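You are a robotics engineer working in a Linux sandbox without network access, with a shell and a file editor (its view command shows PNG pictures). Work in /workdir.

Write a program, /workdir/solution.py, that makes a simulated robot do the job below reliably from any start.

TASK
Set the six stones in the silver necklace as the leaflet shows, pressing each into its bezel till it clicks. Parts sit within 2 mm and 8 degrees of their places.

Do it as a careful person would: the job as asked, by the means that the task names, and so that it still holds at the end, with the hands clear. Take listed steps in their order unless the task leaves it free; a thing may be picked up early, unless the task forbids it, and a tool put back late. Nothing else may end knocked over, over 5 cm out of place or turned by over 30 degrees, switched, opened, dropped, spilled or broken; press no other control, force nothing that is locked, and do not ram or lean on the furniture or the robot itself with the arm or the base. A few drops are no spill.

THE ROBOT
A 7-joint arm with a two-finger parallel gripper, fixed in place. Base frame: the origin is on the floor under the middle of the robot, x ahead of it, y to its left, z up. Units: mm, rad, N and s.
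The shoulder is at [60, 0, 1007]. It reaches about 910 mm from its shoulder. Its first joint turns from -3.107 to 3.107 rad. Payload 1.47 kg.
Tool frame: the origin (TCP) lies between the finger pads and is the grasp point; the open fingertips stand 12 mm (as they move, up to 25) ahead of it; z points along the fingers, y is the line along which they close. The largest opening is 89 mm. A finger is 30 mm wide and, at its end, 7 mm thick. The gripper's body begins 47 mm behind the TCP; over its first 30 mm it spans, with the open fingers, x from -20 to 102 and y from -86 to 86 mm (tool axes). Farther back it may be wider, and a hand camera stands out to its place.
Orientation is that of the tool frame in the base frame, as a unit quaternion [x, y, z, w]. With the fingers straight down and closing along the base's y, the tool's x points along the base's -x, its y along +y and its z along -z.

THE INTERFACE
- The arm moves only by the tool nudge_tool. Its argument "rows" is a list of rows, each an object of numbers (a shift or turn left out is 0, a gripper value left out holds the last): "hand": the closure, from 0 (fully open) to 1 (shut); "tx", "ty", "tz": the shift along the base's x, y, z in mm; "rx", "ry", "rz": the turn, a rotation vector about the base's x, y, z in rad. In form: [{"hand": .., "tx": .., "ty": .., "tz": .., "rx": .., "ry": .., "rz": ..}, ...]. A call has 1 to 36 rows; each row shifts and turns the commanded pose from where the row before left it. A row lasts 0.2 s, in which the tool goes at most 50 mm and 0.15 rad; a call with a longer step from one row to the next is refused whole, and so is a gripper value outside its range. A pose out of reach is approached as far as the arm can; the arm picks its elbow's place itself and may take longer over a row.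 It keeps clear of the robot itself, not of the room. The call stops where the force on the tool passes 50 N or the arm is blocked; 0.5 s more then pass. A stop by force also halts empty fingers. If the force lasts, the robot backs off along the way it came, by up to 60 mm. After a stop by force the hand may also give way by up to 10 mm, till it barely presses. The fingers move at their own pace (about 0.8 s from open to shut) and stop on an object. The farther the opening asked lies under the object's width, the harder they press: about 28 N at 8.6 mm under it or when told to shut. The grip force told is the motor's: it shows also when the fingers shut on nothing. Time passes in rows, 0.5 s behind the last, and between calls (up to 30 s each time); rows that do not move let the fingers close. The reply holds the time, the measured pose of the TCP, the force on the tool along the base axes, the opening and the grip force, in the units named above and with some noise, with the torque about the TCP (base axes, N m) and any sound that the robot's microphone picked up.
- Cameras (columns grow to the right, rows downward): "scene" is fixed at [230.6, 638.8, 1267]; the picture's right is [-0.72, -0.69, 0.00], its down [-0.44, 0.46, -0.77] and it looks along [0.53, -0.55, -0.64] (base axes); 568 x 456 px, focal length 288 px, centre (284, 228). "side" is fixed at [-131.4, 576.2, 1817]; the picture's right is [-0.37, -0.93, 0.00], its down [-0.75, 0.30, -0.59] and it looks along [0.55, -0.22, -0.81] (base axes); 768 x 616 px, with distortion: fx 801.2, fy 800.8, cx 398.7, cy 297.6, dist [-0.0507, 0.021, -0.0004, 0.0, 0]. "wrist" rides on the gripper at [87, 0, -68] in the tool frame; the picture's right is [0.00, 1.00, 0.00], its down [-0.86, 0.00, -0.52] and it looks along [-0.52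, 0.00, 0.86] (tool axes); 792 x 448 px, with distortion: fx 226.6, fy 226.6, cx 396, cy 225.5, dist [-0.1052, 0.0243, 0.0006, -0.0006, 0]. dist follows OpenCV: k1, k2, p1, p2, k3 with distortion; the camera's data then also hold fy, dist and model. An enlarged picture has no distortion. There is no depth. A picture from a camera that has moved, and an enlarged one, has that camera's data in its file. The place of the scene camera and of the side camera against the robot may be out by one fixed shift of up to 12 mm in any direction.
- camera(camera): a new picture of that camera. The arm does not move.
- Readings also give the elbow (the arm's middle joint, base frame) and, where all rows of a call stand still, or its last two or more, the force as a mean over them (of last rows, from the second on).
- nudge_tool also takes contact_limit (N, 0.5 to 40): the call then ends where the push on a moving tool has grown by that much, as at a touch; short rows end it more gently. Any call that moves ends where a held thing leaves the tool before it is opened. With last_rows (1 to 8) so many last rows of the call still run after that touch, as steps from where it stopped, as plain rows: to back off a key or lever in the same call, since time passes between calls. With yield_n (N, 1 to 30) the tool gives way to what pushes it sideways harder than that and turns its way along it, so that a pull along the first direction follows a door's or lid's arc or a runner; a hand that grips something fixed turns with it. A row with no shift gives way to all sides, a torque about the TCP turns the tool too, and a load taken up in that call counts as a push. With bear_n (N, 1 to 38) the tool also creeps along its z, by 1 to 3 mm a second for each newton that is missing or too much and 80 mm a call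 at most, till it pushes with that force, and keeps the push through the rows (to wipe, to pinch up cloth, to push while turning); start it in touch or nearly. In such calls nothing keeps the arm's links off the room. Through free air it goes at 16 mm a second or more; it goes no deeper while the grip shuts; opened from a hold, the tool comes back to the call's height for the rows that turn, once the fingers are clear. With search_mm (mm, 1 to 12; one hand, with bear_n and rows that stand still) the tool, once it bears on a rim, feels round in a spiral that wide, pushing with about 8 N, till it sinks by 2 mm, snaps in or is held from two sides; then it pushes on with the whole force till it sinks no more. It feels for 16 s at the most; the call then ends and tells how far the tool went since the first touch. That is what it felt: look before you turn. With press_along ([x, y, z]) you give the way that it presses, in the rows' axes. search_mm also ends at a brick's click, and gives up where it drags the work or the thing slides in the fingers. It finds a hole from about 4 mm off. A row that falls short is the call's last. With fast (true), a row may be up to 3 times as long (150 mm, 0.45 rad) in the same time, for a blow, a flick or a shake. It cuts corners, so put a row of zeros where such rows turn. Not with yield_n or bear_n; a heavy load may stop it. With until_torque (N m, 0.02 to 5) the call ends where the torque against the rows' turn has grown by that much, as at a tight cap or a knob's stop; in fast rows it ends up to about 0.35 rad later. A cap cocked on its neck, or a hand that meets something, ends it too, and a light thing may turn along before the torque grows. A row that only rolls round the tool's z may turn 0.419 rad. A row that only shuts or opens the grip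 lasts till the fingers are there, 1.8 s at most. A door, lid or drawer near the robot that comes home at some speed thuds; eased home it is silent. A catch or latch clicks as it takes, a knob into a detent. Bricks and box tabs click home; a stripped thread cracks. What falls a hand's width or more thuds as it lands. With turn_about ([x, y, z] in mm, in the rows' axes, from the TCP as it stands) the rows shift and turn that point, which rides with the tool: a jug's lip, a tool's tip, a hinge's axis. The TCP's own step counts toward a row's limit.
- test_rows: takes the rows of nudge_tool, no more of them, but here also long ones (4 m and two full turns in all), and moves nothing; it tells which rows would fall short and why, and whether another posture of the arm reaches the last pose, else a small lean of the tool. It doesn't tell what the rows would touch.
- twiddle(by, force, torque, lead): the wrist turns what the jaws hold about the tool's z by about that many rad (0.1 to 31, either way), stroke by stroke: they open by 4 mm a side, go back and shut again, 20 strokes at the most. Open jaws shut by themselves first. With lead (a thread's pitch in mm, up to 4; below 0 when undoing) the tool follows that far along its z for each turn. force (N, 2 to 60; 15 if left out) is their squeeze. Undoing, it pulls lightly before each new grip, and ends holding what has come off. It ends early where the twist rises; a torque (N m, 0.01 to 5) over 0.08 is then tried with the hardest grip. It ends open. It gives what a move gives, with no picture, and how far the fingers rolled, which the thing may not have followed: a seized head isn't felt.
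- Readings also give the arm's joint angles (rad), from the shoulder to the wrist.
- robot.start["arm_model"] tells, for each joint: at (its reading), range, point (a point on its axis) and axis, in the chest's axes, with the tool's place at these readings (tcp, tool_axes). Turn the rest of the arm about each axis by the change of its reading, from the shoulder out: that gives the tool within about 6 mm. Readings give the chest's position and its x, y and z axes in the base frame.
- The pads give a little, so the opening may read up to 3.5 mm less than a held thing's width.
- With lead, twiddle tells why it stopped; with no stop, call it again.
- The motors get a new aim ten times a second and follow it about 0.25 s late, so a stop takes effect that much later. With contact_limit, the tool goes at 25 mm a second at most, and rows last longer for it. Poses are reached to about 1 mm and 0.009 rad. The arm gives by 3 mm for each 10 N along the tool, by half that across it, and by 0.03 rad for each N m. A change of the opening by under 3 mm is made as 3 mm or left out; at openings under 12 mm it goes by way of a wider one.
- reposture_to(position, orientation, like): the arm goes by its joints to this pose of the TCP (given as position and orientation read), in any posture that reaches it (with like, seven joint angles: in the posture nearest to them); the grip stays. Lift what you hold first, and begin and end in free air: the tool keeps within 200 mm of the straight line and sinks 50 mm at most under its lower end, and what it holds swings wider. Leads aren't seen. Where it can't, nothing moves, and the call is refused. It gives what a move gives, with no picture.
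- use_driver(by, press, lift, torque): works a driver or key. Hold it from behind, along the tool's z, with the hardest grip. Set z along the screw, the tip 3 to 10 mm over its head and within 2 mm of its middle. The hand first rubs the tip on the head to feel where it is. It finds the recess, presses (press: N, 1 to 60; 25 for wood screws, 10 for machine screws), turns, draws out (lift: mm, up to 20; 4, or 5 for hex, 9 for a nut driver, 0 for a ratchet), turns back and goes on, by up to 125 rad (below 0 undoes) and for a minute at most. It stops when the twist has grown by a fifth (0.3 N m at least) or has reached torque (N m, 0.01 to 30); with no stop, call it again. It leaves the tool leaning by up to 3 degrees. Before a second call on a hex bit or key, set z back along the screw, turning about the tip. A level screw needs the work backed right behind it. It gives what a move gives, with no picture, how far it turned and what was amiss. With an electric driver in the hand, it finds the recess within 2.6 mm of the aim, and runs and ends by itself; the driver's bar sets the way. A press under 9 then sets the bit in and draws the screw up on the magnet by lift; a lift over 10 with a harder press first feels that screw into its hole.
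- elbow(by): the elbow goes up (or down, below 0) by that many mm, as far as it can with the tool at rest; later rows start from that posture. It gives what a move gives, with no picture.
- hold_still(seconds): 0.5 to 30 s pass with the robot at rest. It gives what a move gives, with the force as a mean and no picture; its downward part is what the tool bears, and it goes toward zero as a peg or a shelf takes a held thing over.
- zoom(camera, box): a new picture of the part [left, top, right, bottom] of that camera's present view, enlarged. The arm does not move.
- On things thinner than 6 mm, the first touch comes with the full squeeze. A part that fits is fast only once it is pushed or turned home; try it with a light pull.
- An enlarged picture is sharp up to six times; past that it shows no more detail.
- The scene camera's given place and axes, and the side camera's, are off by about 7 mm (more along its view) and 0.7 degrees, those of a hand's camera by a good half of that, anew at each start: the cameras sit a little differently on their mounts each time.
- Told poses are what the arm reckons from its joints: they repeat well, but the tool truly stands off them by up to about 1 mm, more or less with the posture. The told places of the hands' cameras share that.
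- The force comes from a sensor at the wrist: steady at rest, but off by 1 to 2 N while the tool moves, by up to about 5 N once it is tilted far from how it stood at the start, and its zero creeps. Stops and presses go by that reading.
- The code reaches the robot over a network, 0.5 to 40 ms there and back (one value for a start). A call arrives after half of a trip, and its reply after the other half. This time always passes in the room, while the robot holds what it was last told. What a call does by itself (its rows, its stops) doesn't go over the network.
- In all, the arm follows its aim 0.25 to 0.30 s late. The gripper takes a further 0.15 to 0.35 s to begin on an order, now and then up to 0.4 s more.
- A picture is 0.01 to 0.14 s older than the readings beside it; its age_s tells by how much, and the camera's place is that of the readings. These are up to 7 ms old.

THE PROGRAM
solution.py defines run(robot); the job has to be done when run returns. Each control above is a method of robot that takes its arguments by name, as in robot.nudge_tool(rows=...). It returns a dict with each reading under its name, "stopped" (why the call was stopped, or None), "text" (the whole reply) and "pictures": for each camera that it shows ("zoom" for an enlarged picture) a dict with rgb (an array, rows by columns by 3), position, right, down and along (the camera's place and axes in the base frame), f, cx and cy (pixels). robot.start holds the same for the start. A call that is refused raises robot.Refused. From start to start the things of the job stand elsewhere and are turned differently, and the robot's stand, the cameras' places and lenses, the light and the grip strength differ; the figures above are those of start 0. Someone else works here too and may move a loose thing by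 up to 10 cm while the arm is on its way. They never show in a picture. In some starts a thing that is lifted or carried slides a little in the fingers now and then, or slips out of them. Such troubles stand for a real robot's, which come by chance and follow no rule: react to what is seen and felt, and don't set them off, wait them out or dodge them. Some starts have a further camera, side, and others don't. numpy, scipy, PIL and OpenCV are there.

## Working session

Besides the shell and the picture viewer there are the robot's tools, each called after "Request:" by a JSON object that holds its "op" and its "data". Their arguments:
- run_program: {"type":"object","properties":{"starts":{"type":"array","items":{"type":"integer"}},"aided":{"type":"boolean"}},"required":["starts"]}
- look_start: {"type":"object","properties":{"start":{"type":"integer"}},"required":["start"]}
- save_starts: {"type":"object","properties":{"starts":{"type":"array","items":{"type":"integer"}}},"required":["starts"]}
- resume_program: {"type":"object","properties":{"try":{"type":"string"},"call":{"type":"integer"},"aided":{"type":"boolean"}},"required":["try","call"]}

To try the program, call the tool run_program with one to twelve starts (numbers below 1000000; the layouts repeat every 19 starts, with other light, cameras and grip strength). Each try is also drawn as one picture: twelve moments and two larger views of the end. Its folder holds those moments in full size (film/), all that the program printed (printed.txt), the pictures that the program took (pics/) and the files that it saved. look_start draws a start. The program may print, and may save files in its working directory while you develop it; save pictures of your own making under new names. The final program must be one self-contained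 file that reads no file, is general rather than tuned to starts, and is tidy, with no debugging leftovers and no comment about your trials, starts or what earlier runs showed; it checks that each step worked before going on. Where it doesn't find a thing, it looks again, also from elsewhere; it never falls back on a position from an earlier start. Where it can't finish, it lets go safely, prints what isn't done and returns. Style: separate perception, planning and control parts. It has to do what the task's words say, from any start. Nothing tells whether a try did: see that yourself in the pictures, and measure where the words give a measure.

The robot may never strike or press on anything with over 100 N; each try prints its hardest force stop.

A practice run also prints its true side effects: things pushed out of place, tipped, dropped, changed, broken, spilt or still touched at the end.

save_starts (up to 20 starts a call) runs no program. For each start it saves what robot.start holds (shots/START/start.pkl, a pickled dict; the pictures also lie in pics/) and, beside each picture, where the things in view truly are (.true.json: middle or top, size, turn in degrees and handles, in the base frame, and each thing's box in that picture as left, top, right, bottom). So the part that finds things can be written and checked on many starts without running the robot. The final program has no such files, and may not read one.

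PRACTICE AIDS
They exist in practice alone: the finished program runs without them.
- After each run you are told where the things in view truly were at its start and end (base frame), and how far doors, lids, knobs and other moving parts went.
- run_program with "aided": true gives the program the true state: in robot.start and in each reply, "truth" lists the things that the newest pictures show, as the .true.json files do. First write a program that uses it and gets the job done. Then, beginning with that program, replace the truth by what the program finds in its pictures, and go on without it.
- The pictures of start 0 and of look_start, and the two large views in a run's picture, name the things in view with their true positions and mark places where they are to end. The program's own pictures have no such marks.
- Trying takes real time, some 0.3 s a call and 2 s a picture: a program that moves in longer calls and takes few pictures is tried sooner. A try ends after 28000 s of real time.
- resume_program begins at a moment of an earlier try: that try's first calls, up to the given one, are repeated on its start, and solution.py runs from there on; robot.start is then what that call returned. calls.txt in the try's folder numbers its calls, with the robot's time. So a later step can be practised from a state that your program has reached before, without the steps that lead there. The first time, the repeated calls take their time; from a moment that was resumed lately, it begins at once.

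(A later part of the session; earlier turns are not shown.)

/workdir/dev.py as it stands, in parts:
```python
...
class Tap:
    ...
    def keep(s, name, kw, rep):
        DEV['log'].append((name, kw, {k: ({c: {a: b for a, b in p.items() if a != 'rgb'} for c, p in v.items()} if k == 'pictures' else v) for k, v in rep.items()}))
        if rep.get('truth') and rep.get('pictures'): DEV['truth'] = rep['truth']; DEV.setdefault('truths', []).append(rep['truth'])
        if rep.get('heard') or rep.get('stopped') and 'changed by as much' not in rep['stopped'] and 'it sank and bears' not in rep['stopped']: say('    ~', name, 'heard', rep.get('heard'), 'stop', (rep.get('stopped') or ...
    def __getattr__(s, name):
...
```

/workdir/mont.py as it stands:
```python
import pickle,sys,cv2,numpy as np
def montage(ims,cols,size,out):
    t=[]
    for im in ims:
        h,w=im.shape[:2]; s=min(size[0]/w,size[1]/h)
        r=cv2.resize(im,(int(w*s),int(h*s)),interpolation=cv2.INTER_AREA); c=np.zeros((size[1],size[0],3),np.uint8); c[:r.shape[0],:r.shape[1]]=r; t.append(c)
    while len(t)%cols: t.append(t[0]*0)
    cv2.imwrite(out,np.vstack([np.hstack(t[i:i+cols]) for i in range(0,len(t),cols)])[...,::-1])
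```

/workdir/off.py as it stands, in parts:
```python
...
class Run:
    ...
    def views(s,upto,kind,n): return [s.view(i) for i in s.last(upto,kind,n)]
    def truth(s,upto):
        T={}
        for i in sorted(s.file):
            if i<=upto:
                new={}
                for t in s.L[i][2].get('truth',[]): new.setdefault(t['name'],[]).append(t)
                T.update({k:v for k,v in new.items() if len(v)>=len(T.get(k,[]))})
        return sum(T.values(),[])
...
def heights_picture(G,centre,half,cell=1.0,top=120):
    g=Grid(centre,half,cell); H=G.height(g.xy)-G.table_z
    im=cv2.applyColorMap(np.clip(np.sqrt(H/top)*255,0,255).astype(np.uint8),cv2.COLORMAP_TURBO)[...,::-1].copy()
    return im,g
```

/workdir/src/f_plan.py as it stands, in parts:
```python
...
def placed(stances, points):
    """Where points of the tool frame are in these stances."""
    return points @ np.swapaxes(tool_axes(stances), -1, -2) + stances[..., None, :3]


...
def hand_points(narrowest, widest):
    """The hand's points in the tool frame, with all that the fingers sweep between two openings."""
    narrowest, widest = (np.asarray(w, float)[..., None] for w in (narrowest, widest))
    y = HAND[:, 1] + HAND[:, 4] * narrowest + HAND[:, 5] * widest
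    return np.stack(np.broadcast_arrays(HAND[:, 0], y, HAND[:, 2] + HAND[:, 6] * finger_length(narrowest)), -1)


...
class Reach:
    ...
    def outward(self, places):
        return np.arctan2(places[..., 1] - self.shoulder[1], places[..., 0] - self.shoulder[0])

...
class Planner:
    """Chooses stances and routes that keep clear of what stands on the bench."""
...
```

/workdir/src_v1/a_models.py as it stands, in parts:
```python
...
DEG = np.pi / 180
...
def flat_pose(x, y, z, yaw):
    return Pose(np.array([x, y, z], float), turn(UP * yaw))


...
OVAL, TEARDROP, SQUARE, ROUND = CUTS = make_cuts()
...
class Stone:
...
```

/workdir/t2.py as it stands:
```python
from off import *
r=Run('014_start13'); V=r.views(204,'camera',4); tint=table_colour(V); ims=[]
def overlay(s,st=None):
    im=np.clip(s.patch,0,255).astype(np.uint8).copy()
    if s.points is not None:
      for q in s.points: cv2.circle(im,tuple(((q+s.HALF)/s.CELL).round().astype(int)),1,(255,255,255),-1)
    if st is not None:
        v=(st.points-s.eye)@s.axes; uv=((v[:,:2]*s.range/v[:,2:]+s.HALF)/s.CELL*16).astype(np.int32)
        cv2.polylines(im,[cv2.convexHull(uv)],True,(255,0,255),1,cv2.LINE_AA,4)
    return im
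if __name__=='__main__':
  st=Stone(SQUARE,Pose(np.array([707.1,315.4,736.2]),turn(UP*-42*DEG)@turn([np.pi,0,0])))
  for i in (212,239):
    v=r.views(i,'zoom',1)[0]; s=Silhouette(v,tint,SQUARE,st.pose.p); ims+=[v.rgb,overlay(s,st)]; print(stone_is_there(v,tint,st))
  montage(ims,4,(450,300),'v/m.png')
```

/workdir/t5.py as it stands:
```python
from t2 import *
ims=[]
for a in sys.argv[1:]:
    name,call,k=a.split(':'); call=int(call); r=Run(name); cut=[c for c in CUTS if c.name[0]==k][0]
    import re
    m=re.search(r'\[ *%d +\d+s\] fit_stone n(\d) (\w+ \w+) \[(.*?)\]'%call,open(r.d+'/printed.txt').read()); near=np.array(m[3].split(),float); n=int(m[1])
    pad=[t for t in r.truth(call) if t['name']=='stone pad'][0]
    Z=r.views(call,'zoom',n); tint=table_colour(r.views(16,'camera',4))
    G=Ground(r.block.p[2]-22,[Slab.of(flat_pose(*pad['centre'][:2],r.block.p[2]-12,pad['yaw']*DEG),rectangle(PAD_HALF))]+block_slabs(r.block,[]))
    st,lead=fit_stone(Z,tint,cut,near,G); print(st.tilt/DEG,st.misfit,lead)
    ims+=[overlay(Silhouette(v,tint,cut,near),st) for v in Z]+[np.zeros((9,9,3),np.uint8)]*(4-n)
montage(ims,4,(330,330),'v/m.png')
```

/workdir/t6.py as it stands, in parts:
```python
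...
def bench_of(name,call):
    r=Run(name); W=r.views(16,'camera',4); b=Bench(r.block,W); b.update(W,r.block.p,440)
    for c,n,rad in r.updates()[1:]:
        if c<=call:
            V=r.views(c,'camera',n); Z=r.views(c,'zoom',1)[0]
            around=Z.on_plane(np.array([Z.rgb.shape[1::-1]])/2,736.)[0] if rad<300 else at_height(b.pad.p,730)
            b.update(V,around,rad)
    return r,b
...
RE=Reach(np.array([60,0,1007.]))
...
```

Request:
{"op": "run_program", "data": {"starts": [0,1,2,3,6,7,8,10,12,15,17,18], "aided": true}}

```text
start 0: the program ran to its end; ended at 927 s after 606 calls; force stops 0; side effects: none; picture: runs/016_start0/film.png
truly, at the start (base frame, mm): setting block middle [507.0, 462.0, 744.0], turned 68.0 degrees; blue oval stone middle [761.0, 320.0, 736.0], turned 120.0 degrees; red teardrop stone middle [656.0, 217.0, 746.0], turned 137.0 degrees; green square stone middle [668.0, 353.0, 746.0], turned -93.0 degrees; yellow round stone middle [532.0, 217.0, 738.0], turned -49.0 degrees; green square stone middle [618.0, 192.0, 746.0], turned -157.0 degrees; yellow round stone middle [598.0, 231.0, 746.0], turned 100.0 degrees; polish bottle middle [680.0, 127.0, 769.0], turned -45.0 degrees; rouge stick middle [729.0, 176.0, 762.0], turned -45.0 degrees; stone pad middle [653.0, 268.0, 735.0], turned -47.0 degrees
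truly, at the end (base frame, mm): setting block middle [507.0, 462.0, 744.0], turned 68.0 degrees; blue oval stone middle [521.0, 456.0, 760.0], turned 68.0 degrees; red teardrop stone middle [556.0, 442.0, 760.0], turned 68.0 degrees; green square stone middle [500.0, 425.0, 760.0], turned -22.0 degrees; yellow round stone middle [519.0, 524.0, 760.0], turned -28.0 degrees; green square stone middle [527.0, 493.0, 760.0], turned 158.0 degrees; yellow round stone middle [473.0, 409.0, 760.0], turned 93.0 degrees; pink flannel middle [411.0, 662.0, 749.0], its own corners [[420.0, 644.0, 731.0], [497.0, 620.0, 731.0], [484.0, 668.0, 749.0], [314.0, 650.0, 731.0]], 23% lying open; necklace leaflet middle [789.0, 562.0, 863.0], turned -46.0 degrees; yellow duster middle [253.0, 482.0, 742.0], its own corners [[292.0, 586.0, 739.0], [320.0, 519.0, 737.0], [243.0, 374.0, 731.0], [136.0, 461.0, 731.0]], 40% lying open; stone pad middle [653.0, 268.0, 735.0], turned -47.0 degrees; dusting brush middle [779.0, 226.0, 773.0], turned -45.0 degrees; rouge stick middle [729.0, 176.0, 762.0], turned -45.0 degrees

start 1: the program ran to its end; ended at 857 s after 548 calls; force stops 0; side effects: kit brush tipped; kit brush was pushed out of place; picture: runs/016_start1/film.png
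truly, at the start (base frame, mm): setting block middle [505.0, 352.0, 744.0], turned -44.0 degrees; blue oval stone middle [745.0, 196.0, 743.0], turned 95.0 degrees; red teardrop stone middle [751.0, 282.0, 736.0], turned -146.0 degrees; green square stone middle [661.0, 318.0, 736.0], turned 137.0 degrees; yellow round stone middle [620.0, 276.0, 736.0], turned 73.0 degrees; green square stone middle [566.0, 159.0, 736.0], turned 1.0 degrees; yellow round stone middle [681.0, 124.0, 736.0], turned -39.0 degrees; yellow duster middle [253.0, 411.0, 742.0], its own corners [[292.0, 515.0, 739.0], [320.0, 448.0, 737.0], [243.0, 303.0, 731.0], [136.0, 390.0, 731.0]], 40% lying open
truly, at the end (base frame, mm): setting block middle [505.0, 352.0, 744.0], turned -44.0 degrees; blue oval stone middle [494.0, 341.0, 760.0], turned -42.0 degrees; red teardrop stone middle [468.0, 314.0, 760.0], turned -44.0 degrees; green square stone middle [526.0, 321.0, 760.0], turned 46.0 degrees; yellow round stone middle [468.0, 403.0, 760.0], turned 60.0 degrees; green square stone middle [473.0, 372.0, 760.0], turned -43.0 degrees; yellow round stone middle [557.0, 318.0, 760.0], turned 132.0 degrees; stone pad middle [669.0, 212.0, 735.0], turned -49.0 degrees; necklace leaflet middle [759.0, 512.0, 863.0], turned -52.0 degrees; rouge stick middle [729.0, 105.0, 762.0], turned -45.0 degrees; polish bottle middle [680.0, 56.0, 769.0], turned -45.0 degrees; dusting brush middle [760.0, 115.0, 743.0], turned -22.0 degrees; pink flannel middle [411.0, 591.0, 749.0], its own corners [[420.0, 573.0, 731.0], [497.0, 550.0, 731.0], [484.0, 597.0, 749.0], [314.0, 579.0, 731.0]], 23% lying open; yellow duster middle [253.0, 411.0, 742.0], its own corners [[292.0, 515.0, 739.0], [320.0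, 448.0, 737.0], [243.0, 303.0, 731.0], [136.0, 390.0, 731.0]], 40% lying open; care kit tray middle [825.0, 8.0, 744.0], turned -45.0 degrees

start 2: the program ran to its end; ended at 696 s after 445 calls; force stops 0; side effects: none; picture: runs/016_start2/film.png
truly, at the start (base frame, mm): setting block middle [386.0, 402.0, 744.0], turned -159.0 degrees; blue oval stone middle [649.0, 275.0, 741.0], turned 73.0 degrees; red teardrop stone middle [567.0, 181.0, 740.0], turned 170.0 degrees; green square stone middle [524.0, 356.0, 736.0], turned -74.0 degrees; yellow round stone middle [535.0, 270.0, 746.0], turned -71.0 degrees; green square stone middle [447.0, 296.0, 739.0], turned -149.0 degrees; yellow round stone middle [548.0, 145.0, 736.0], turned -52.0 degrees; yellow duster middle [147.0, 447.0, 742.0], its own corners [[186.0, 551.0, 739.0], [214.0, 484.0, 737.0], [137.0, 338.0, 731.0], [30.0, 425.0, 731.0]], 40% lying open; pink flannel middle [305.0, 626.0, 749.0], its own corners [[314.0, 608.0, 731.0], [391.0, 585.0, 731.0], [378.0, 632.0, 749.0], [208.0, 614.0, 731.0]], 23% lying open
truly, at the end (base frame, mm): setting block middle [386.0, 402.0, 744.0], turned -159.0 degrees; blue oval stone middle [380.0, 417.0, 760.0], turned 21.0 degrees; red teardrop stone middle [367.0, 452.0, 760.0], turned -158.0 degrees; green square stone middle [349.0, 396.0, 760.0], turned -159.0 degrees; yellow round stone middle [448.0, 414.0, 760.0], turned -24.0 degrees; green square stone middle [418.0, 422.0, 760.0], turned -159.0 degrees; yellow round stone middle [333.0, 369.0, 760.0], turned -48.0 degrees; yellow duster middle [147.0, 447.0, 742.0], its own corners [[186.0, 551.0, 739.0], [214.0, 484.0, 737.0], [137.0, 338.0, 731.0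], [30.0, 425.0, 731.0]], 40% lying open; stone pad middle [544.0, 255.0, 735.0], turned -42.0 degrees; pink flannel middle [305.0, 626.0, 749.0], its own corners [[314.0, 608.0, 731.0], [391.0, 585.0, 731.0], [378.0, 632.0, 749.0], [208.0, 614.0, 731.0]], 23% lying open; necklace leaflet middle [673.0, 527.0, 863.0], turned -42.0 degrees; polish bottle middle [573.0, 91.0, 769.0], turned -45.0 degrees; rouge stick middle [623.0, 141.0, 762.0], turned -45.0 degrees; dusting brush middle [672.0, 190.0, 773.0], turned -45.0 degrees

start 3: the program ran to its end; ended at 1115 s after 736 calls; force stops 0; side effects: none; picture: runs/016_start3/film.png
truly, at the start (base frame, mm): setting block middle [43.0, 514.0, 744.0], turned -82.0 degrees; blue oval stone middle [197.0, 626.0, 736.0], turned -168.0 degrees; red teardrop stone middle [187.0, 487.0, 746.0], turned 150.0 degrees; green square stone middle [281.0, 405.0, 736.0], turned -41.0 degrees; yellow round stone middle [196.0, 549.0, 746.0], turned -63.0 degrees; green square stone middle [257.0, 399.0, 736.0], turned -21.0 degrees; yellow round stone middle [271.0, 480.0, 746.0], turned 5.0 degrees; polish bottle middle [341.0, 420.0, 769.0], turned 0.0 degrees; rouge stick middle [341.0, 490.0, 762.0], turned 0.0 degrees; dusting brush middle [341.0, 560.0, 773.0], turned 0.0 degrees; stone pad middle [234.0, 513.0, 735.0], turned 1.0 degrees; care kit tray middle [478.0, 489.0, 744.0], turned 0.0 degrees
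truly, at the end (base frame, mm): setting block middle [43.0, 514.0, 744.0], turned -82.0 degrees; blue oval stone middle [27.0, 512.0, 760.0], turned -82.0 degrees; red teardrop stone middle [-9.0, 507.0, 760.0], turned -82.0 degrees; green square stone middle [31.0, 550.0, 760.0], turned 98.0 degrees; yellow round stone middle [62.0, 455.0, 760.0], turned -41.0 degrees; green square stone middle [40.0, 477.0, 760.0], turned -83.0 degrees; yellow round stone middle [46.0, 577.0, 760.0], turned -6.0 degrees; stone pad middle [234.0, 513.0, 735.0], turned 1.0 degrees; polish bottle middle [341.0, 420.0, 769.0], turned 0.0 degrees; rouge stick middle [341.0, 490.0, 762.0], turned 0.0 degrees; dusting brush middle [341.0, 560.0, 773.0], turned 0.0 degrees; yellow duster middle [-212.0, 370.0, 742.0], its own corners [[-258.0, 471.0, 739.0], [-190.0, 443.0, 737.0], [-142.0, 286.0, 731.0], [-279.0, 272.0, 731.0]], 40% lying open; necklace leaflet middle [47.0, 810.0, 863.0], turned -5.0 degrees; pink flannel middle [-227.0, 609.0, 749.0], its own corners [[-208.0, 602.0, 731.0], [-137.0, 640.0, 731.0], [-180.0, 664.0, 749.0], [-287.0, 532.0, 731.0]], 23% lying open; care kit tray middle [478.0, 489.0, 744.0], turned 0.0 degrees

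start 6: the program ran to its end; ended at 601 s after 381 calls; force stops 0; side effects: none; picture: runs/016_start6/film.png
truly, at the start (base frame, mm): setting block middle [554.0, 47.0, 744.0], turned 25.0 degrees; blue oval stone middle [603.0, -235.0, 736.0], turned 175.0 degrees; red teardrop stone middle [608.0, -120.0, 736.0], turned 12.0 degrees; green square stone middle [596.0, -172.0, 736.0], turned 52.0 degrees; yellow round stone middle [475.0, -174.0, 746.0], turned -24.0 degrees; green square stone middle [435.0, -270.0, 739.0], turned 165.0 degrees; yellow round stone middle [473.0, -98.0, 736.0], turned -153.0 degrees; polish bottle middle [420.0, -291.0, 769.0], turned -90.0 degrees; rouge stick middle [490.0, -291.0, 762.0], turned -90.0 degrees; stone pad middle [482.0, -171.0, 735.0], turned -89.0 degrees; dusting brush middle [560.0, -291.0, 773.0], turned -90.0 degrees; care kit tray middle [489.0, -428.0, 744.0], turned -90.0 degrees
truly, at the end (base frame, mm): setting block middle [554.0, 47.0, 744.0], turned 25.0 degrees; blue oval stone middle [561.0, 33.0, 760.0], turned -155.0 degrees; red teardrop stone middle [577.0, -1.0, 760.0], turned 26.0 degrees; green square stone middle [524.0, 25.0, 760.0], turned 26.0 degrees; yellow round stone middle [606.0, 84.0, 760.0], turned -29.0 degrees; green square stone middle [591.0, 56.0, 760.0], turned -65.0 degrees; yellow round stone middle [494.0, 31.0, 760.0], turned -152.0 degrees; pink flannel middle [609.0, 277.0, 749.0], its own corners [[602.0, 258.0, 731.0], [640.0, 188.0, 731.0], [664.0, 230.0, 749.0], [531.0, 338.0, 731.0]], 23% lying open; necklace leaflet middle [815.0, -73.0, 863.0], turned -89.0 degrees; stone pad middle [482.0, -171.0, 735.0], turned -89.0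 degrees; yellow duster middle [370.0, 262.0, 742.0], its own corners [[471.0, 308.0, 739.0], [443.0, 241.0, 737.0], [286.0, 193.0, 731.0], [272.0, 329.0, 731.0]], 40% lying open; dusting brush middle [560.0, -291.0, 773.0], turned -90.0 degrees; rouge stick middle [490.0, -291.0, 762.0], turned -90.0 degrees; polish bottle middle [420.0, -291.0, 769.0], turned -90.0 degrees

start 7: the program ran to its end; ended at 698 s after 438 calls; force stops 0; side effects: none; picture: runs/016_start7/film.png
truly, at the start (base frame, mm): setting block middle [489.0, 105.0, 744.0], turned -100.0 degrees; blue oval stone middle [505.0, -75.0, 746.0], turned 3.0 degrees; red teardrop stone middle [437.0, -54.0, 741.0], turned -122.0 degrees; green square stone middle [575.0, -138.0, 746.0], turned -136.0 degrees; yellow round stone middle [447.0, -212.0, 738.0], turned 111.0 degrees; green square stone middle [499.0, -206.0, 736.0], turned -61.0 degrees; yellow round stone middle [595.0, -181.0, 736.0], turned 26.0 degrees; stone pad middle [503.0, -125.0, 735.0], turned -94.0 degrees; polish bottle middle [420.0, -241.0, 769.0], turned -90.0 degrees; rouge stick middle [490.0, -241.0, 762.0], turned -90.0 degrees; dusting brush middle [560.0, -241.0, 773.0], turned -90.0 degrees; necklace leaflet middle [792.0, 52.0, 863.0], turned -86.0 degrees
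truly, at the end (base frame, mm): setting block middle [489.0, 105.0, 744.0], turned -100.0 degrees; blue oval stone middle [474.0, 107.0, 760.0], turned 81.0 degrees; red teardrop stone middle [437.0, 114.0, 760.0], turned -100.0 degrees; green square stone middle [488.0, 142.0, 760.0], turned -9.0 degrees; yellow round stone middle [447.0, -212.0, 738.0], turned 111.0 degrees; green square stone middle [486.0, -122.0, 749.0], turned 149.0 degrees; yellow round stone middle [595.0, -181.0, 736.0], turned 26.0 degrees; stone pad middle [504.0, -124.0, 735.0], turned -95.0 degrees; polish bottle middle [420.0, -241.0, 769.0], turned -90.0 degrees; rouge stick middle [490.0, -241.0, 762.0], turned -90.0 degrees; dusting brush middle [560.0, -241.0, 773.0], turned -90.0 degrees; necklace leaflet middle [792.0, 52.0, 863.0], turned -86.0 degrees; care kit tray middle [489.0, -378.0, 744.0], turned -90.0 degrees

start 8: the program ran to its end; ended at 770 s after 487 calls; force stops 0; side effects: none; picture: runs/016_start8/film.png
truly, at the start (base frame, mm): setting block middle [388.0, -108.0, 744.0], turned -78.0 degrees; blue oval stone middle [547.0, -358.0, 742.0], turned 119.0 degrees; red teardrop stone middle [418.0, -301.0, 746.0], turned 165.0 degrees; green square stone middle [433.0, -384.0, 740.0], turned 45.0 degrees; yellow round stone middle [456.0, -345.0, 746.0], turned -86.0 degrees; green square stone middle [395.0, -404.0, 736.0], turned 62.0 degrees; yellow round stone middle [496.0, -360.0, 746.0], turned 7.0 degrees; stone pad middle [453.0, -317.0, 735.0], turned -86.0 degrees; polish bottle middle [370.0, -441.0, 769.0], turned -90.0 degrees; rouge stick middle [440.0, -441.0, 762.0], turned -90.0 degrees; dusting brush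 middle [510.0, -441.0, 773.0], turned -90.0 degrees
truly, at the end (base frame, mm): setting block middle [388.0, -108.0, 744.0], turned -78.0 degrees; blue oval stone middle [372.0, -112.0, 760.0], turned -77.0 degrees; red teardrop stone middle [336.0, -120.0, 760.0], turned -77.0 degrees; green square stone middle [372.0, -74.0, 760.0], turned 13.0 degrees; yellow round stone middle [412.0, -166.0, 760.0], turned -78.0 degrees; green square stone middle [388.0, -146.0, 760.0], turned -167.0 degrees; yellow round stone middle [385.0, -46.0, 760.0], turned 24.0 degrees; stone pad middle [452.0, -317.0, 735.0], turned -86.0 degrees; rouge stick middle [440.0, -441.0, 762.0], turned -90.0 degrees; polish bottle middle [370.0, -441.0, 769.0], turned -90.0 degrees; dusting brush middle [510.0, -441.0, 773.0], turned -90.0 degrees; yellow duster middle [320.0, 112.0, 742.0], its own corners [[421.0, 158.0, 739.0], [393.0, 91.0, 737.0], [236.0, 43.0, 731.0], [222.0, 179.0, 731.0]], 40% lying open; necklace leaflet middle [761.0, -161.0, 863.0], turned -90.0 degrees; pink flannel middle [559.0, 127.0, 749.0], its own corners [[552.0, 108.0, 731.0], [590.0, 38.0, 731.0], [614.0, 80.0, 749.0], [482.0, 188.0, 731.0]], 23% lying open; care kit tray middle [439.0, -578.0, 744.0], turned -90.0 degrees

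start 10: the program ran to its end; ended at 713 s after 458 calls; force stops 0; side effects: none; picture: runs/016_start10/film.png
truly, at the start (base frame, mm): setting block middle [442.0, 422.0, 744.0], turned -138.0 degrees; blue oval stone middle [634.0, 222.0, 746.0], turned 6.0 degrees; red teardrop stone middle [526.0, 253.0, 736.0], turned -43.0 degrees; green square stone middle [540.0, 189.0, 746.0], turned -42.0 degrees; yellow round stone middle [661.0, 340.0, 738.0], turned 31.0 degrees; green square stone middle [599.0, 105.0, 736.0], turned 132.0 degrees; yellow round stone middle [622.0, 176.0, 746.0], turned 23.0 degrees; polish bottle middle [644.0, 91.0, 769.0], turned -45.0 degrees; stone pad middle [610.0, 231.0, 735.0], turned -39.0 degrees; rouge stick middle [694.0, 141.0, 762.0], turned -45.0 degrees; dusting brush middle [743.0, 190.0, 773.0], turned -45.0 degrees
truly, at the end (base frame, mm): setting block middle [442.0, 422.0, 744.0], turned -138.0 degrees; blue oval stone middle [431.0, 434.0, 760.0], turned 42.0 degrees; red teardrop stone middle [406.0, 461.0, 760.0], turned -137.0 degrees; green square stone middle [464.0, 452.0, 760.0], turned -137.0 degrees; yellow round stone middle [496.0, 455.0, 760.0], turned -51.0 degrees; green square stone middle [410.0, 403.0, 760.0], turned -137.0 degrees; yellow round stone middle [404.0, 372.0, 760.0], turned 23.0 degrees; yellow duster middle [218.0, 447.0, 742.0], its own corners [[257.0, 551.0, 739.0], [285.0, 484.0, 737.0], [208.0, 338.0, 731.0], [101.0, 425.0, 731.0]], 40% lying open; pink flannel middle [376.0, 626.0, 749.0], its own corners [[385.0, 608.0, 731.0], [461.0, 585.0, 731.0], [449.0, 632.0, 749.0], [279.0, 614.0, 731.0]], 23% lying open; stone pad middle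 [609.0, 231.0, 735.0], turned -40.0 degrees; necklace leaflet middle [698.0, 481.0, 863.0], turned -48.0 degrees; polish bottle middle [644.0, 91.0, 769.0], turned -45.0 degrees; rouge stick middle [694.0, 141.0, 762.0], turned -45.0 degrees; dusting brush middle [743.0, 190.0, 773.0], turned -45.0 degrees

start 12: the program ran to its end; ended at 713 s after 446 calls; force stops 0; side effects: none; picture: runs/016_start12/film.png
truly, at the start (base frame, mm): setting block middle [359.0, 457.0, 744.0], turned -63.0 degrees; blue oval stone middle [574.0, 280.0, 742.0], turned -124.0 degrees; red teardrop stone middle [444.0, 351.0, 736.0], turned 148.0 degrees; green square stone middle [551.0, 414.0, 736.0], turned 6.0 degrees; yellow round stone middle [409.0, 246.0, 736.0], turned -2.0 degrees; green square stone middle [441.0, 293.0, 746.0], turned -17.0 degrees; yellow round stone middle [501.0, 338.0, 746.0], turned -99.0 degrees; yellow duster middle [111.0, 482.0, 742.0], its own corners [[151.0, 586.0, 739.0], [179.0, 519.0, 737.0], [101.0, 374.0, 731.0], [-5.0, 461.0, 731.0]], 40% lying open; stone pad middle [508.0, 299.0, 735.0], turned -42.0 degrees; pink flannel middle [270.0, 662.0, 749.0], its own corners [[279.0, 644.0, 731.0], [355.0, 620.0, 731.0], [342.0, 668.0, 749.0], [173.0, 650.0, 731.0]], 23% lying open; necklace leaflet middle [651.0, 574.0, 863.0], turned -43.0 degrees
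truly, at the end (base frame, mm): setting block middle [359.0, 457.0, 744.0], turned -63.0 degrees; blue oval stone middle [344.0, 450.0, 760.0], turned -63.0 degrees; red teardrop stone middle [311.0, 433.0, 760.0], turned -63.0 degrees; green square stone middle [336.0, 486.0, 760.0], turned 26.0 degrees; yellow round stone middle [397.0, 407.0, 760.0], turned -7.0 degrees; green square stone middle [369.0, 421.0, 760.0], turned 28.0 degrees; yellow round stone middle [341.0, 517.0, 760.0], turned -97.0 degrees; stone pad middle [508.0, 299.0, 735.0], turned -42.0 degrees; necklace leaflet middle [651.0, 574.0, 863.0], turned -43.0 degrees; pink flannel middle [270.0, 662.0, 749.0], its own corners [[279.0, 644.0, 731.0], [355.0, 620.0, 731.0], [342.0, 668.0, 749.0], [173.0, 650.0, 731.0]], 23% lying open; dusting brush middle [637.0, 226.0, 773.0], turned -45.0 degrees; rouge stick middle [588.0, 176.0, 762.0], turned -45.0 degrees; yellow duster middle [111.0, 482.0, 742.0], its own corners [[151.0, 586.0, 739.0], [179.0, 519.0, 737.0], [101.0, 374.0, 731.0], [-5.0, 461.0, 731.0]], 40% lying open; polish bottle middle [538.0, 127.0, 769.0], turned -45.0 degrees

start 15: the program ran to its end; ended at 420 s after 300 calls; force stops 0; side effects: none; picture: runs/016_start15/film.png
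truly, at the start (base frame, mm): setting block middle [357.0, 487.0, 744.0], turned 152.0 degrees; blue oval stone middle [535.0, 286.0, 746.0], turned -53.0 degrees; red teardrop stone middle [455.0, 198.0, 746.0], turned -148.0 degrees; green square stone middle [446.0, 325.0, 746.0], turned 5.0 degrees; yellow round stone middle [463.0, 281.0, 746.0], turned -170.0 degrees; green square stone middle [478.0, 230.0, 746.0], turned -48.0 degrees; yellow round stone middle [426.0, 395.0, 736.0], turned 172.0 degrees; yellow duster middle [76.0, 517.0, 742.0], its own corners [[115.0, 621.0, 739.0], [143.0, 554.0, 737.0], [66.0, 409.0, 731.0], [-40.0, 496.0, 731.0]], 40% lying open; stone pad middle [474.0, 283.0, 735.0], turned -41.0 degrees; polish bottle middle [503.0, 162.0, 769.0], turned -45.0 degrees
truly, at the end (base frame, mm): setting block middle [357.0, 487.0, 744.0], turned 152.0 degrees; blue oval stone middle [374.0, 497.0, 764.0], turned -36.0 degrees; red teardrop stone middle [455.0, 198.0, 746.0], turned -148.0 degrees; green square stone middle [446.0, 325.0, 746.0], turned 5.0 degrees; yellow round stone middle [463.0, 281.0, 746.0], turned -170.0 degrees; green square stone middle [478.0, 230.0, 746.0], turned -48.0 degrees; yellow round stone middle [426.0, 395.0, 736.0], turned 172.0 degrees; pink flannel middle [234.0, 697.0, 749.0], its own corners [[243.0, 679.0, 731.0], [320.0, 656.0, 731.0], [307.0, 703.0, 749.0], [137.0, 685.0, 731.0]], 23% lying open; stone pad middle [474.0, 283.0, 735.0], turned -41.0 degrees; yellow duster middle [76.0, 517.0, 742.0], its own corners [[115.0, 621.0, 739.0], [143.0, 554.0, 737.0], [66.0, 409.0, 731.0], [-40.0, 496.0, 731.0]], 40% lying open; necklace leaflet middle [708.0, 517.0, 863.0], turned -43.0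 degrees; dusting brush middle [602.0, 261.0, 773.0], turned -45.0 degrees; rouge stick middle [552.0, 211.0, 762.0], turned -45.0 degrees; polish bottle middle [503.0, 162.0, 769.0], turned -45.0 degrees

start 17: the program ran to its end; ended at 687 s after 438 calls; force stops 0; side effects: none; picture: runs/016_start17/film.png
truly, at the start (base frame, mm): setting block middle [357.0, 376.0, 744.0], turned -27.0 degrees; blue oval stone middle [578.0, 179.0, 742.0], turned -56.0 degrees; red teardrop stone middle [455.0, 242.0, 742.0], turned -124.0 degrees; green square stone middle [562.0, 303.0, 746.0], turned -76.0 degrees; yellow round stone middle [531.0, 159.0, 746.0], turned 76.0 degrees; green square stone middle [520.0, 256.0, 746.0], turned -73.0 degrees; yellow round stone middle [631.0, 205.0, 737.0], turned -129.0 degrees; yellow duster middle [147.0, 447.0, 742.0], its own corners [[186.0, 551.0, 739.0], [214.0, 484.0, 737.0], [137.0, 338.0, 731.0], [30.0, 425.0, 731.0]], 40% lying open; pink flannel middle [305.0, 626.0, 749.0], its own corners [[314.0, 608.0, 731.0], [391.0, 585.0, 731.0], [378.0, 632.0, 749.0], [208.0, 614.0, 731.0]], 23% lying open; stone pad middle [543.0, 232.0, 735.0], turned -50.0 degrees
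truly, at the end (base frame, mm): setting block middle [357.0, 376.0, 744.0], turned -27.0 degrees; blue oval stone middle [350.0, 362.0, 760.0], turned -27.0 degrees; red teardrop stone middle [333.0, 329.0, 760.0], turned -26.0 degrees; green square stone middle [386.0, 353.0, 760.0], turned 64.0 degrees; yellow round stone middle [306.0, 414.0, 760.0], turned 111.0 degrees; green square stone middle [320.0, 386.0, 760.0], turned -116.0 degrees; yellow round stone middle [417.0, 359.0, 760.0], turned 26.0 degrees; stone pad middle [542.0, 232.0, 735.0], turned -50.0 degrees; necklace leaflet middle [598.0, 589.0, 863.0], turned -39.0 degrees; yellow duster middle [147.0, 447.0, 742.0], its own corners [[186.0, 551.0, 739.0], [214.0, 484.0, 737.0], [137.0, 338.0, 731.0], [30.0, 425.0, 731.0]], 40% lying open; pink flannel middle [305.0, 626.0, 749.0], its own corners [[314.0, 608.0, 731.0], [391.0, 585.0, 731.0], [378.0, 632.0, 749.0], [208.0, 614.0, 731.0]], 23% lying open; rouge stick middle [623.0, 141.0, 762.0], turned -45.0 degrees; dusting brush middle [672.0, 190.0, 773.0], turned -45.0 degrees; polish bottle middle [573.0, 91.0, 769.0], turned -45.0 degrees

start 18: the program ran to its end; ended at 700 s after 432 calls; force stops 0; side effects: none; picture: runs/016_start18/film.png
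truly, at the start (base frame, mm): setting block middle [380.0, 539.0, 744.0], turned 26.0 degrees; blue oval stone middle [400.0, 341.0, 746.0], turned -7.0 degrees; red teardrop stone middle [482.0, 250.0, 736.0], turned 145.0 degrees; green square stone middle [568.0, 345.0, 736.0], turned 57.0 degrees; yellow round stone middle [431.0, 308.0, 746.0], turned -167.0 degrees; green square stone middle [534.0, 294.0, 736.0], turned -6.0 degrees; yellow round stone middle [433.0, 369.0, 746.0], turned -132.0 degrees; yellow duster middle [111.0, 553.0, 742.0], its own corners [[151.0, 657.0, 739.0], [179.0, 590.0, 737.0], [101.0, 444.0, 731.0], [-5.0, 531.0, 731.0]], 40% lying open; stone pad middle [469.0, 362.0, 735.0], turned -46.0 degrees; pink flannel middle [270.0, 732.0, 749.0], its own corners [[279.0, 714.0, 731.0], [355.0, 691.0, 731.0], [342.0, 738.0, 749.0], [173.0, 720.0, 731.0]], 23% lying open
truly, at the end (base frame, mm): setting block middle [380.0, 539.0, 744.0], turned 26.0 degrees; blue oval stone middle [387.0, 524.0, 760.0], turned 28.0 degrees; red teardrop stone middle [403.0, 491.0, 760.0], turned 27.0 degrees; green square stone middle [416.0, 548.0, 760.0], turned -64.0 degrees; yellow round stone middle [430.0, 576.0, 760.0], turned -165.0 degrees; green square stone middle [350.0, 516.0, 760.0], turned 26.0 degrees; yellow round stone middle [319.0, 522.0, 760.0], turned -118.0 degrees; necklace leaflet middle [674.0, 614.0, 863.0], turned -48.0 degrees; pink flannel middle [270.0, 732.0, 749.0], its own corners [[279.0, 714.0, 731.0], [355.0, 691.0, 731.0], [342.0, 738.0, 749.0], [173.0, 720.0, 731.0]], 23% lying open; stone pad middle [470.0, 362.0, 735.0], turned -46.0 degrees; yellow duster middle [111.0, 553.0, 742.0], its own corners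 [[151.0, 657.0, 739.0], [179.0, 590.0, 737.0], [101.0, 444.0, 731.0], [-5.0, 531.0, 731.0]], 40% lying open; dusting brush middle [637.0, 296.0, 773.0], turned -45.0 degrees; rouge stick middle [588.0, 247.0, 762.0], turned -45.0 degrees; polish bottle middle [538.0, 197.0, 769.0], turned -45.0 degrees
```

```bash
cd /workdir && cat > lg.sh <<'E'
#!/bin/bash
# lg.sh RUN [width] [from] [to]
grep -v '^ *$' /workdir/runs/$1/printed.txt | grep -v 'changed by as much' | awk -v a=${3:-0} -v b=${4:-99999} '/^\[/{n=substr($0,2,4)+0} n>=a && n<=b' | sed -E 's/^\[ *([0-9]+) +[0-9]+s\]/\1/; s/ +/ /g; s/\[ /[/g; s/ j \[.*\]//' | cut -c1-${2:-170}
E
./lg.sh 016_start15 175 40 | grep -v -E 'update|_moves' | head -70
```

```text
99 views_all_round only 0 
blue oval: no place to look from
147 fit_stone n4 blue oval [535.97 286.7 746.55] tilt 0 yaw 126.9 misfit 0.11 lead inf | truth d=[0.97 0.7 0.55] tilt 0 yaw -53.0 
148 choose cost 0.01 grip (536.0,286.7,769.6 spin 96 pitch 0) w 23.0/35.0 held [0. 0. 23.06] -> (365.1,502.6,784.2 spin 93 pitch 0) tilt 0 fall -4.0 
153 lower short -0.21 off [0.13 -0.4 ] 
155 grasp want 23.0 got 22.8 force 27.3 
157 ~ nudge_tool heard None stop stopped in row 17: the held thing left the tool; the commanded pose is now the measured one
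blue oval: a move was cut short (stopped in row 17: the held thing left the tool; the commanded pose is now the measured one)
191 fit_stone n4 blue oval [372.53 498.69 760.55] tilt 0 yaw 145.0 misfit 0.34 lead 1.9 | truth d=[-1.47 1.69 -3.45] tilt 0 yaw -36.0 
192 choose cost 0.19 grip (372.5,498.7,784.8 spin 87 pitch 0) w 23.0/35.0 held [-0. 0. 24.26] -> (365.1,502.6,785.4 spin 93 pitch 0) tilt 0 fall -5.2 
196 stone_is_there NO 
blue oval: the stone is no longer where it was
216 fit_stone n4 blue oval [373.62 497.98 760.55] tilt 0 yaw 142.2 misfit 0.30 lead inf | truth d=[-0.38 0.98 -3.45] tilt 0 yaw -36.0 
217 choose cost 0.18 grip (373.6,498.0,784.8 spin -96 pitch 0) w 23.0/35.0 held [0. -0. 24.26] -> (365.1,502.6,785.4 spin -87 pitch 0) tilt 0 fall -5.2 
221 stone_is_there NO 
blue oval: the stone is no longer where it was
241 fit_stone n4 blue oval [372.47 499.05 760.55] tilt 0 yaw 149.5 misfit 0.37 lead 2.0 | truth d=[-1.53 2.05 -3.45] tilt 0 yaw -36.0 
242 choose cost 0.88 grip (372.5,499.1,784.8 spin 92 pitch 0) w 23.0/35.0 held [-0. 0. 24.26] -> (365.1,502.6,785.4 spin 93 pitch 0) tilt 0 fall -5.2 
246 stone_is_there NO 
blue oval: the stone is no longer where it was
266 fit_stone n4 blue oval [373.85 497.67 760.55] tilt 0 yaw 143.4 misfit 0.32 lead inf | truth d=[-0.15 0.67 -3.45] tilt 0 yaw -36.0 
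267 choose cost 0.89 grip (373.8,497.7,784.8 spin -94 pitch 0) w 23.0/35.0 held [0. -0. 24.26] -> (365.1,502.6,785.4 spin -87 pitch 0) tilt 0 fall -5.2 
271 stone_is_there NO 
blue oval: the stone is no longer where it was
291 fit_stone n4 blue oval [372.27 498.45 760.55] tilt 0 yaw 145.8 misfit 0.32 lead inf | truth d=[-1.73 1.45 -3.45] tilt 0 yaw -36.0 
291 choose NONE 
292 choose cost 0.41 grip (372.3,498.5,784.6 spin -2 pitch 0) w 32.0/44.0 held [-0. -0. 24.04] -> (283.6,356.4,760.6 spin -88 pitch 0) tilt 0 fall -5.4 
296 stone_is_there NO 
blue oval: the stone is no longer where it was
Not done: the blue oval stone is not set in the middle bezel.
Not done: the red teardrop stone is not set in the pendant bezel.
Not done: the green square stone is not set in the inner left bezel.
Not done: the green square stone is not set in the inner right bezel.
Not done: the yellow round stone is not set in the outer left bezel.
Not done: the yellow round stone is not set in the outer right bezel.
300 END pics 97 cpu 74 sim 419.6
```

```bash
cd /workdir && ./lg.sh 016_start15 230 0 130; echo; ./lg.sh 016_start7 185 330 | grep -v -E 'update|_moves' | head -40
```

```text
16 calibrate [357.58 488.59 751.26] yaw 151.62 mount [-0.28 -1.77 0.79] [-0.02 0.04 0.11] share 1.00 
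16 update n4 r440 pad None g(446,325)0.71 y(98,409)0.66 b(546,275)0.62 y(428,395)0.59 y(110,619)0.58 r(458,191)0.50 y(80,617)0.42 <4.9>
21 lower short 0.84 off [-0.03 0.21] STOP 
27 lower short 0.74 off [-0.55 0.42] STOP 
28 calibrate [357.53 488.56 752.05] yaw 151.70 mount [0.32 -0.7 0.25] [0.14 -0.07 -0.01] share 0.89 
42 update n4 r330 pad None r(456,195)0.67 g(448,321)0.63 y(430,395)0.56 y(98,409)0.56 y(114,605)0.38 
56 update n4 r330 pad None y(98,409)0.56 g(446,323)0.56 y(430,395)0.55 r(456,187)0.37 y(106,441)0.36 y(138,561)0.34 
70 update n4 r330 pad None r(458,191)0.69 g(446,325)0.63 y(98,409)0.56 y(430,395)0.55 y(134,561)0.52 y(114,611)0.39 
84 update n4 r330 pad None r(456,195)0.69 g(446,325)0.64 y(430,395)0.58 y(98,409)0.56 y(132,557)0.38 y(108,447)0.33 
98 update n4 r330 pad None r(456,195)0.69 g(446,323)0.63 y(98,407)0.56 y(430,395)0.55 y(114,607)0.38 
99 views_all_round only 0 
blue oval: no place to look from
115 update n4 r330 pad None r(458,193)0.68 g(446,323)0.61 y(98,409)0.56 y(430,395)0.54 y(132,557)0.37 
129 update n4 r330 pad [474. 284.] g(478,229)0.73 r(452,205)0.59 g(446,327)0.59 b(540,281)0.59 y(430,395)0.58 y(98,407)0.56 r(452,191)0.47 y(464,287)0.45 y(114,605)0.37 

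Not done: the green square stone is not set in the inner right bezel.
Not done: the yellow round stone is not set in the outer left bezel.
Not done: the yellow round stone is not set in the outer right bezel.
438 END pics 128 cpu 112 sim 698.0
```

```bash
cd /workdir && python3 - <<'E'
from off import *
r=Run('016_start1')
for i in sorted(r.file):
    b=[t for t in r.L[i][2].get('truth',[]) if 'brush' in t['name']]
    if b and b[0]['centre'][2]<760: print(i,b[0]['centre']); break
    if b: last=i
print(last)
E
./lg.sh 016_start1 185 | grep -E 'choose|fit_stone|:|~' | grep -v snap | head -16
```

```text
134 [758.0, 115.0, 743.0]
129
60 fit_stone n4 blue oval [744.11 197.31 743.83] tilt 31 yaw 95.1 misfit 0.14 lead 2.9 | truth d=[-0.89 1.31 0.83] tilt 30 yaw 95.0 
61 choose cost 0.81 grip (744.1,196.5,766.6 spin 99 pitch 0) w 24.9/36.9 held [0.76 0.34 22.75] -> (649.7,206.7,770.4 spin 86 pitch -21) tilt 12 fall -1.5 
blue oval: the stone is no longer where it was
85 fit_stone n4 blue oval [818.94 199.16 736.25] tilt 0 yaw 97.0 misfit 0.15 lead 1.2 | truth d=[0.94 1.16 0.25] tilt 0 yaw 96.0 
103 fit_stone n4 blue oval [818.73 199.29 736.25] tilt 0 yaw 95.6 misfit 0.13 lead 1.9 | truth d=[0.73 1.29 0.25] tilt 0 yaw 96.0 
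103 choose NONE 
104 choose cost 3.49 grip (817.2,199.1,761.0 spin -9 pitch 24) w 32.0/44.0 held [-8.61 -0. 23.21] -> (651.1,201.6,771.0 spin -94 pitch 24) tilt 0 fall -2.1 
blue oval: the fingers met something on the way down
129 fit_stone n4 blue oval [818.7 199.04 736.25] tilt 0 yaw 96.3 misfit 0.08 lead 2.3 | truth d=[0.7 1.04 0.25] tilt 0 yaw 96.0 
129 choose NONE 
130 choose cost 4.36 grip (817.5,199.6,760.4 spin -38 pitch 24) w 30.0/42.0 held [-8.61 -0. 22.6 ] -> (651.1,201.3,770.4 spin -94 pitch 24) tilt 0 fall -1.5 
161 fit_stone n4 blue oval [651.92 201.43 746.25] tilt 0 yaw 45.9 misfit 0.10 lead inf | truth d=[-0.08 1.43 0.25] tilt 0 yaw 47.0 
162 choose cost 0.07 grip (651.9,201.4,769.3 spin 27 pitch 0) w 23.0/35.0 held [0. 0. 23.06] -> (493.3,341.9,783.9 spin -82 pitch 0) tilt 0 fall -4.0 
201 fit_stone n4 red teardrop [750.79 283.12 736.25] tilt 179 yaw -146.1 misfit 0.05 lead 4.0 | truth d=[-0.21 1.12 0.25] tilt 180 yaw -146.0 
202 choose cost 3.26 grip (746.0,279.9,760.8 spin 12 pitch 24) w 27.1/39.1 held [-4.72 -0.03 24.77] -> (652.0,199.0,771.6 spin 86 pitch 12) tilt 167 fall -3.9 
233 fit_stone n4 red teardrop [652.94 198.59 746.25] tilt 178 yaw -74.0 misfit 0.03 lead 6.5 | truth d=[-0.06 1.59 0.25] tilt 180 yaw -74.0 
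```

```bash
cd /workdir && ./lg.sh 016_start1 200 103 140 | grep -v update; echo;  ./lg.sh 016_start7 185 200 | grep -v -E 'update|_moves|bear_down|snap|fit_block' | head -50; cat > t7.py <<'E'
from t6 import *
r,b=bench_of('016_start1',129); st=Stone(OVAL,flat_pose(818.7,199,736.25,96.3*DEG)); P=Planner(RE,b,st)
im,g=heights_picture(P.everything,np.array([790,200.]),110,0.4)
for t in r.truth(129):
    if t.get('centre') and ('brush' in t['name'] or 'rouge' in t['name']): cv2.circle(im,tuple(((np.array(t['centre'][:2])-g.corner)/g.cell).astype(int)),int(t['size'][0]/2/g.cell),(255,255,255),1)
s=np.array([817.5,199.6,760.4,RE.outward(np.array([817.5,199.6,0]))-38*DEG,24*DEG])
for q in placed(s,hand_points(30,42)):
    cv2.circle(im,tuple(((q[:2]-g.corner)/g.cell).astype(int)),2,(255,255,255) if q[2]>816 else (0,0,0),-1)
montage([im[::-1].copy()]+[v.rgb for v in r.views(129,'camera',3)],2,(700,480),'v/m.png')
E
python3 t7.py
```

```text
103 fit_stone n4 blue oval [818.73 199.29 736.25] tilt 0 yaw 95.6 misfit 0.13 lead 1.9 | truth d=[0.73 1.29 0.25] tilt 0 yaw 96.0 
103 setting_moves 0 costs [] 
103 choose NONE 
103 turning_moves 7 costs [3.49 4.47 4.92 4.98 5.31] 
104 choose cost 3.49 grip (817.2,199.1,761.0 spin -9 pitch 24) w 32.0/44.0 held [-8.61 -0. 23.21] -> (651.1,201.6,771.0 spin -94 pitch 24) tilt 0 fall -2.1 
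109 lower short 18.04 off [-0.07 -0.43] STOP 
blue oval: the fingers met something on the way down
129 fit_stone n4 blue oval [818.7 199.04 736.25] tilt 0 yaw 96.3 misfit 0.08 lead 2.3 | truth d=[0.7 1.04 0.25] tilt 0 yaw 96.0 
129 setting_moves 0 costs [] 
129 choose NONE 
129 turning_moves 4 costs [4.36 4.65 4.87 6.23] 
130 choose cost 4.36 grip (817.5,199.6,760.4 spin -38 pitch 24) w 30.0/42.0 held [-8.61 -0. 22.6 ] -> (651.1,201.3,770.4 spin -94 pitch 24) tilt 0 fall -1.5 
135 lower short 0.40 off [0.32 0.13] 
137 grasp want 30.0 got 29.5 force 27.3 
140 lower short 0.20 off [0.62 0.4 ] STOP 

207 fit_stone n4 green square [486.36 -119.48 748.56] tilt 97 yaw -37.5 misfit 0.33 lead 1.1 | truth d=[0.36 2.52 -0.44] tilt 90 yaw 149.0 
225 fit_stone n4 green square [575.2 -134.83 745.95] tilt 0 yaw 45.5 misfit 0.15 lead 1.9 | truth d=[0.2 2.17 -0.05] tilt 0 yaw -136.0 
226 choose cost 0.06 grip (575.2,-134.8,769.1 spin -75 pitch 0) w 17.9/29.9 held [0. 0. 23.11] -> (488.4,143.9,783.7 spin 17 pitch 0) tilt 0 fall -4.0 
231 lower short -0.16 off [-0.2 -0.77] 
233 grasp want 17.9 got 18.0 force 23.8 
236 hover_over inner left (488.7,144.9,783.5 spin 17 pitch 0) w 18.0 
237 lower short 3.40 off [-0.4 0.54] STOP 
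238 feel_for_hole at (488.4,143.6,783.6 spin 17 pitch -1) w 18.0 it sank and bears again, or is h 
243 lower short -0.15 off [0.93 0.19] STOP 
246 lower short -1.45 off [0.63 0.49] STOP 
247 press inner left HOME=True ========= 
265 fit_stone n4 green square [487.67 -117.42 746.13] tilt 165 yaw 12.4 misfit 0.34 lead 1.0 | truth d=[1.67 4.58 -2.87] tilt 90 yaw 149.0 
308 views_all_round only 0 
green square: no place to look from
Not done: the green square stone is not set in the inner right bezel.
Not done: the yellow round stone is not set in the outer left bezel.
Not done: the yellow round stone is not set in the outer right bezel.
438 END pics 128 cpu 112 sim 698.0
```

View /workdir/v/m.png

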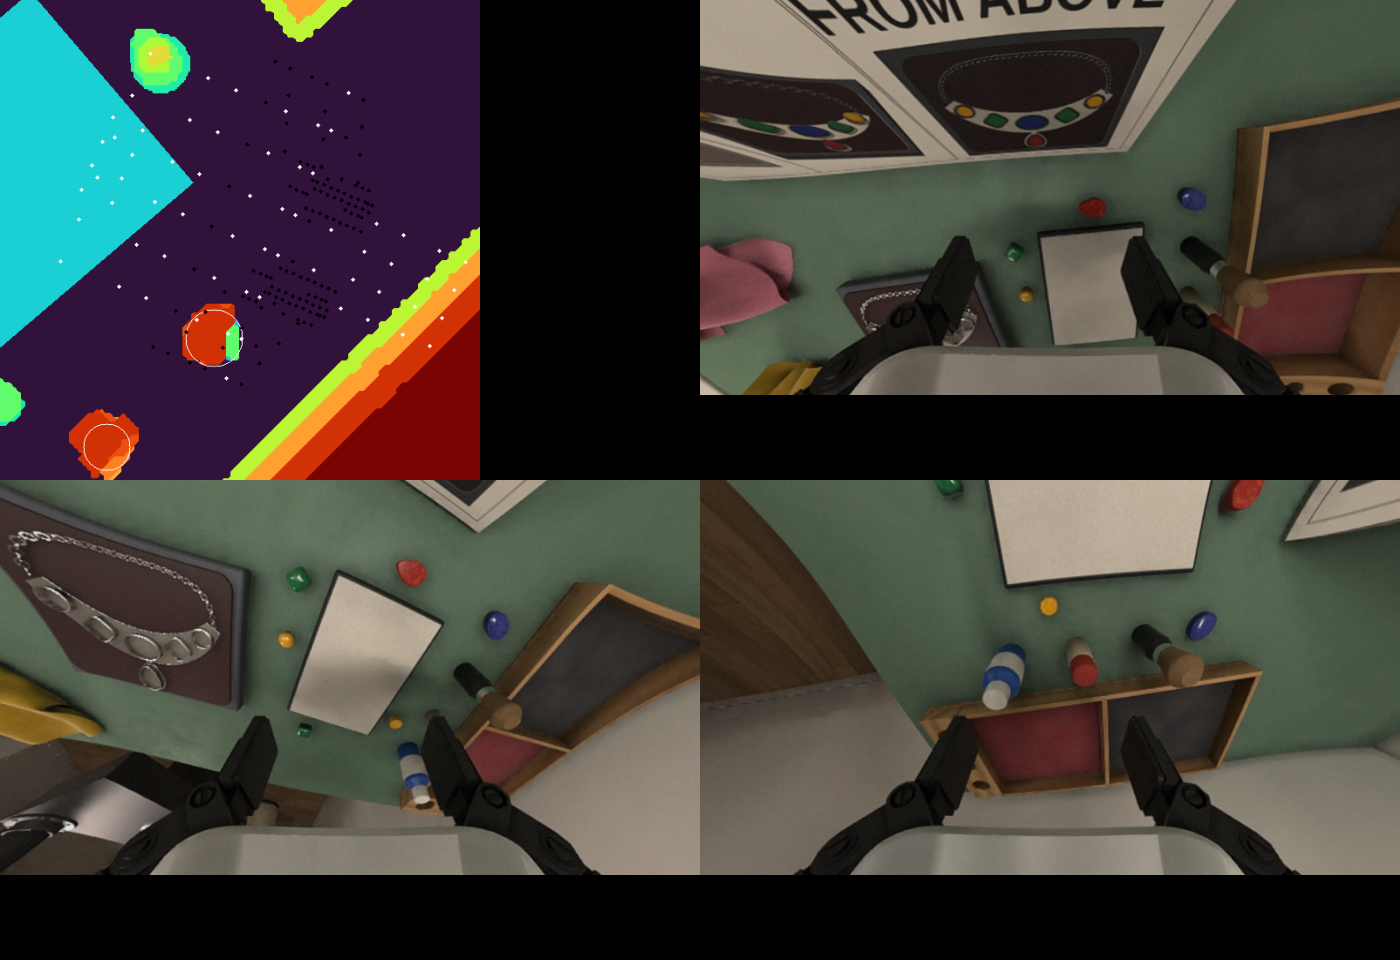

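```bash
cd /workdir && python3 t5.py 016_start7:207:g 016_start7:265:g && cp v/m.png v/a.png && python3 - <<'E'
from off import *
r=Run('016_start15'); V=r.views(42,'camera',4)
montage([v.rgb for v in V],2,(660,374),'v/b.png')
cv2.imwrite('v/m.png',np.vstack([cv2.imread('v/a.png'),cv2.imread('v/b.png')]))
E
./lg.sh 016_start7 200 207 400 | grep update | head -5
```

```text
97.33663650127642 0.31738645147576194 1.154657811250928
163.34458010596342 0.3361894264447044 1.0021373209049682
207 update n4 r200 pad [503. -122.] y(441,304)0.39 y(594,-182)0.71 y(450,-210)0.70 g(578,-136)0.68 g(488,-120)0.45 r(526,-240)0.36 
225 update n4 r200 pad [504. -122.] y(441,304)0.39 y(594,-182)0.73 g(578,-136)0.63 g(486,-120)0.51 y(450,-210)0.49 b(422,-236)0.34 
265 update n4 r200 pad [504. -122.] y(441,304)0.39 y(596,-182)0.71 y(450,-210)0.70 g(488,-120)0.47 
279 update n4 r330 pad [503. -122.] y(594,-182)0.71 y(450,-210)0.66 g(486,-120)0.49 r(464,-266)0.33 <4.4>
293 update n4 r330 pad [503. -123.] r(464,-266)0.33 y(299,219)0.49 g(487,-123)0.45 y(589,-173)0.43 y(449,-209)0.36 <4.4>
```

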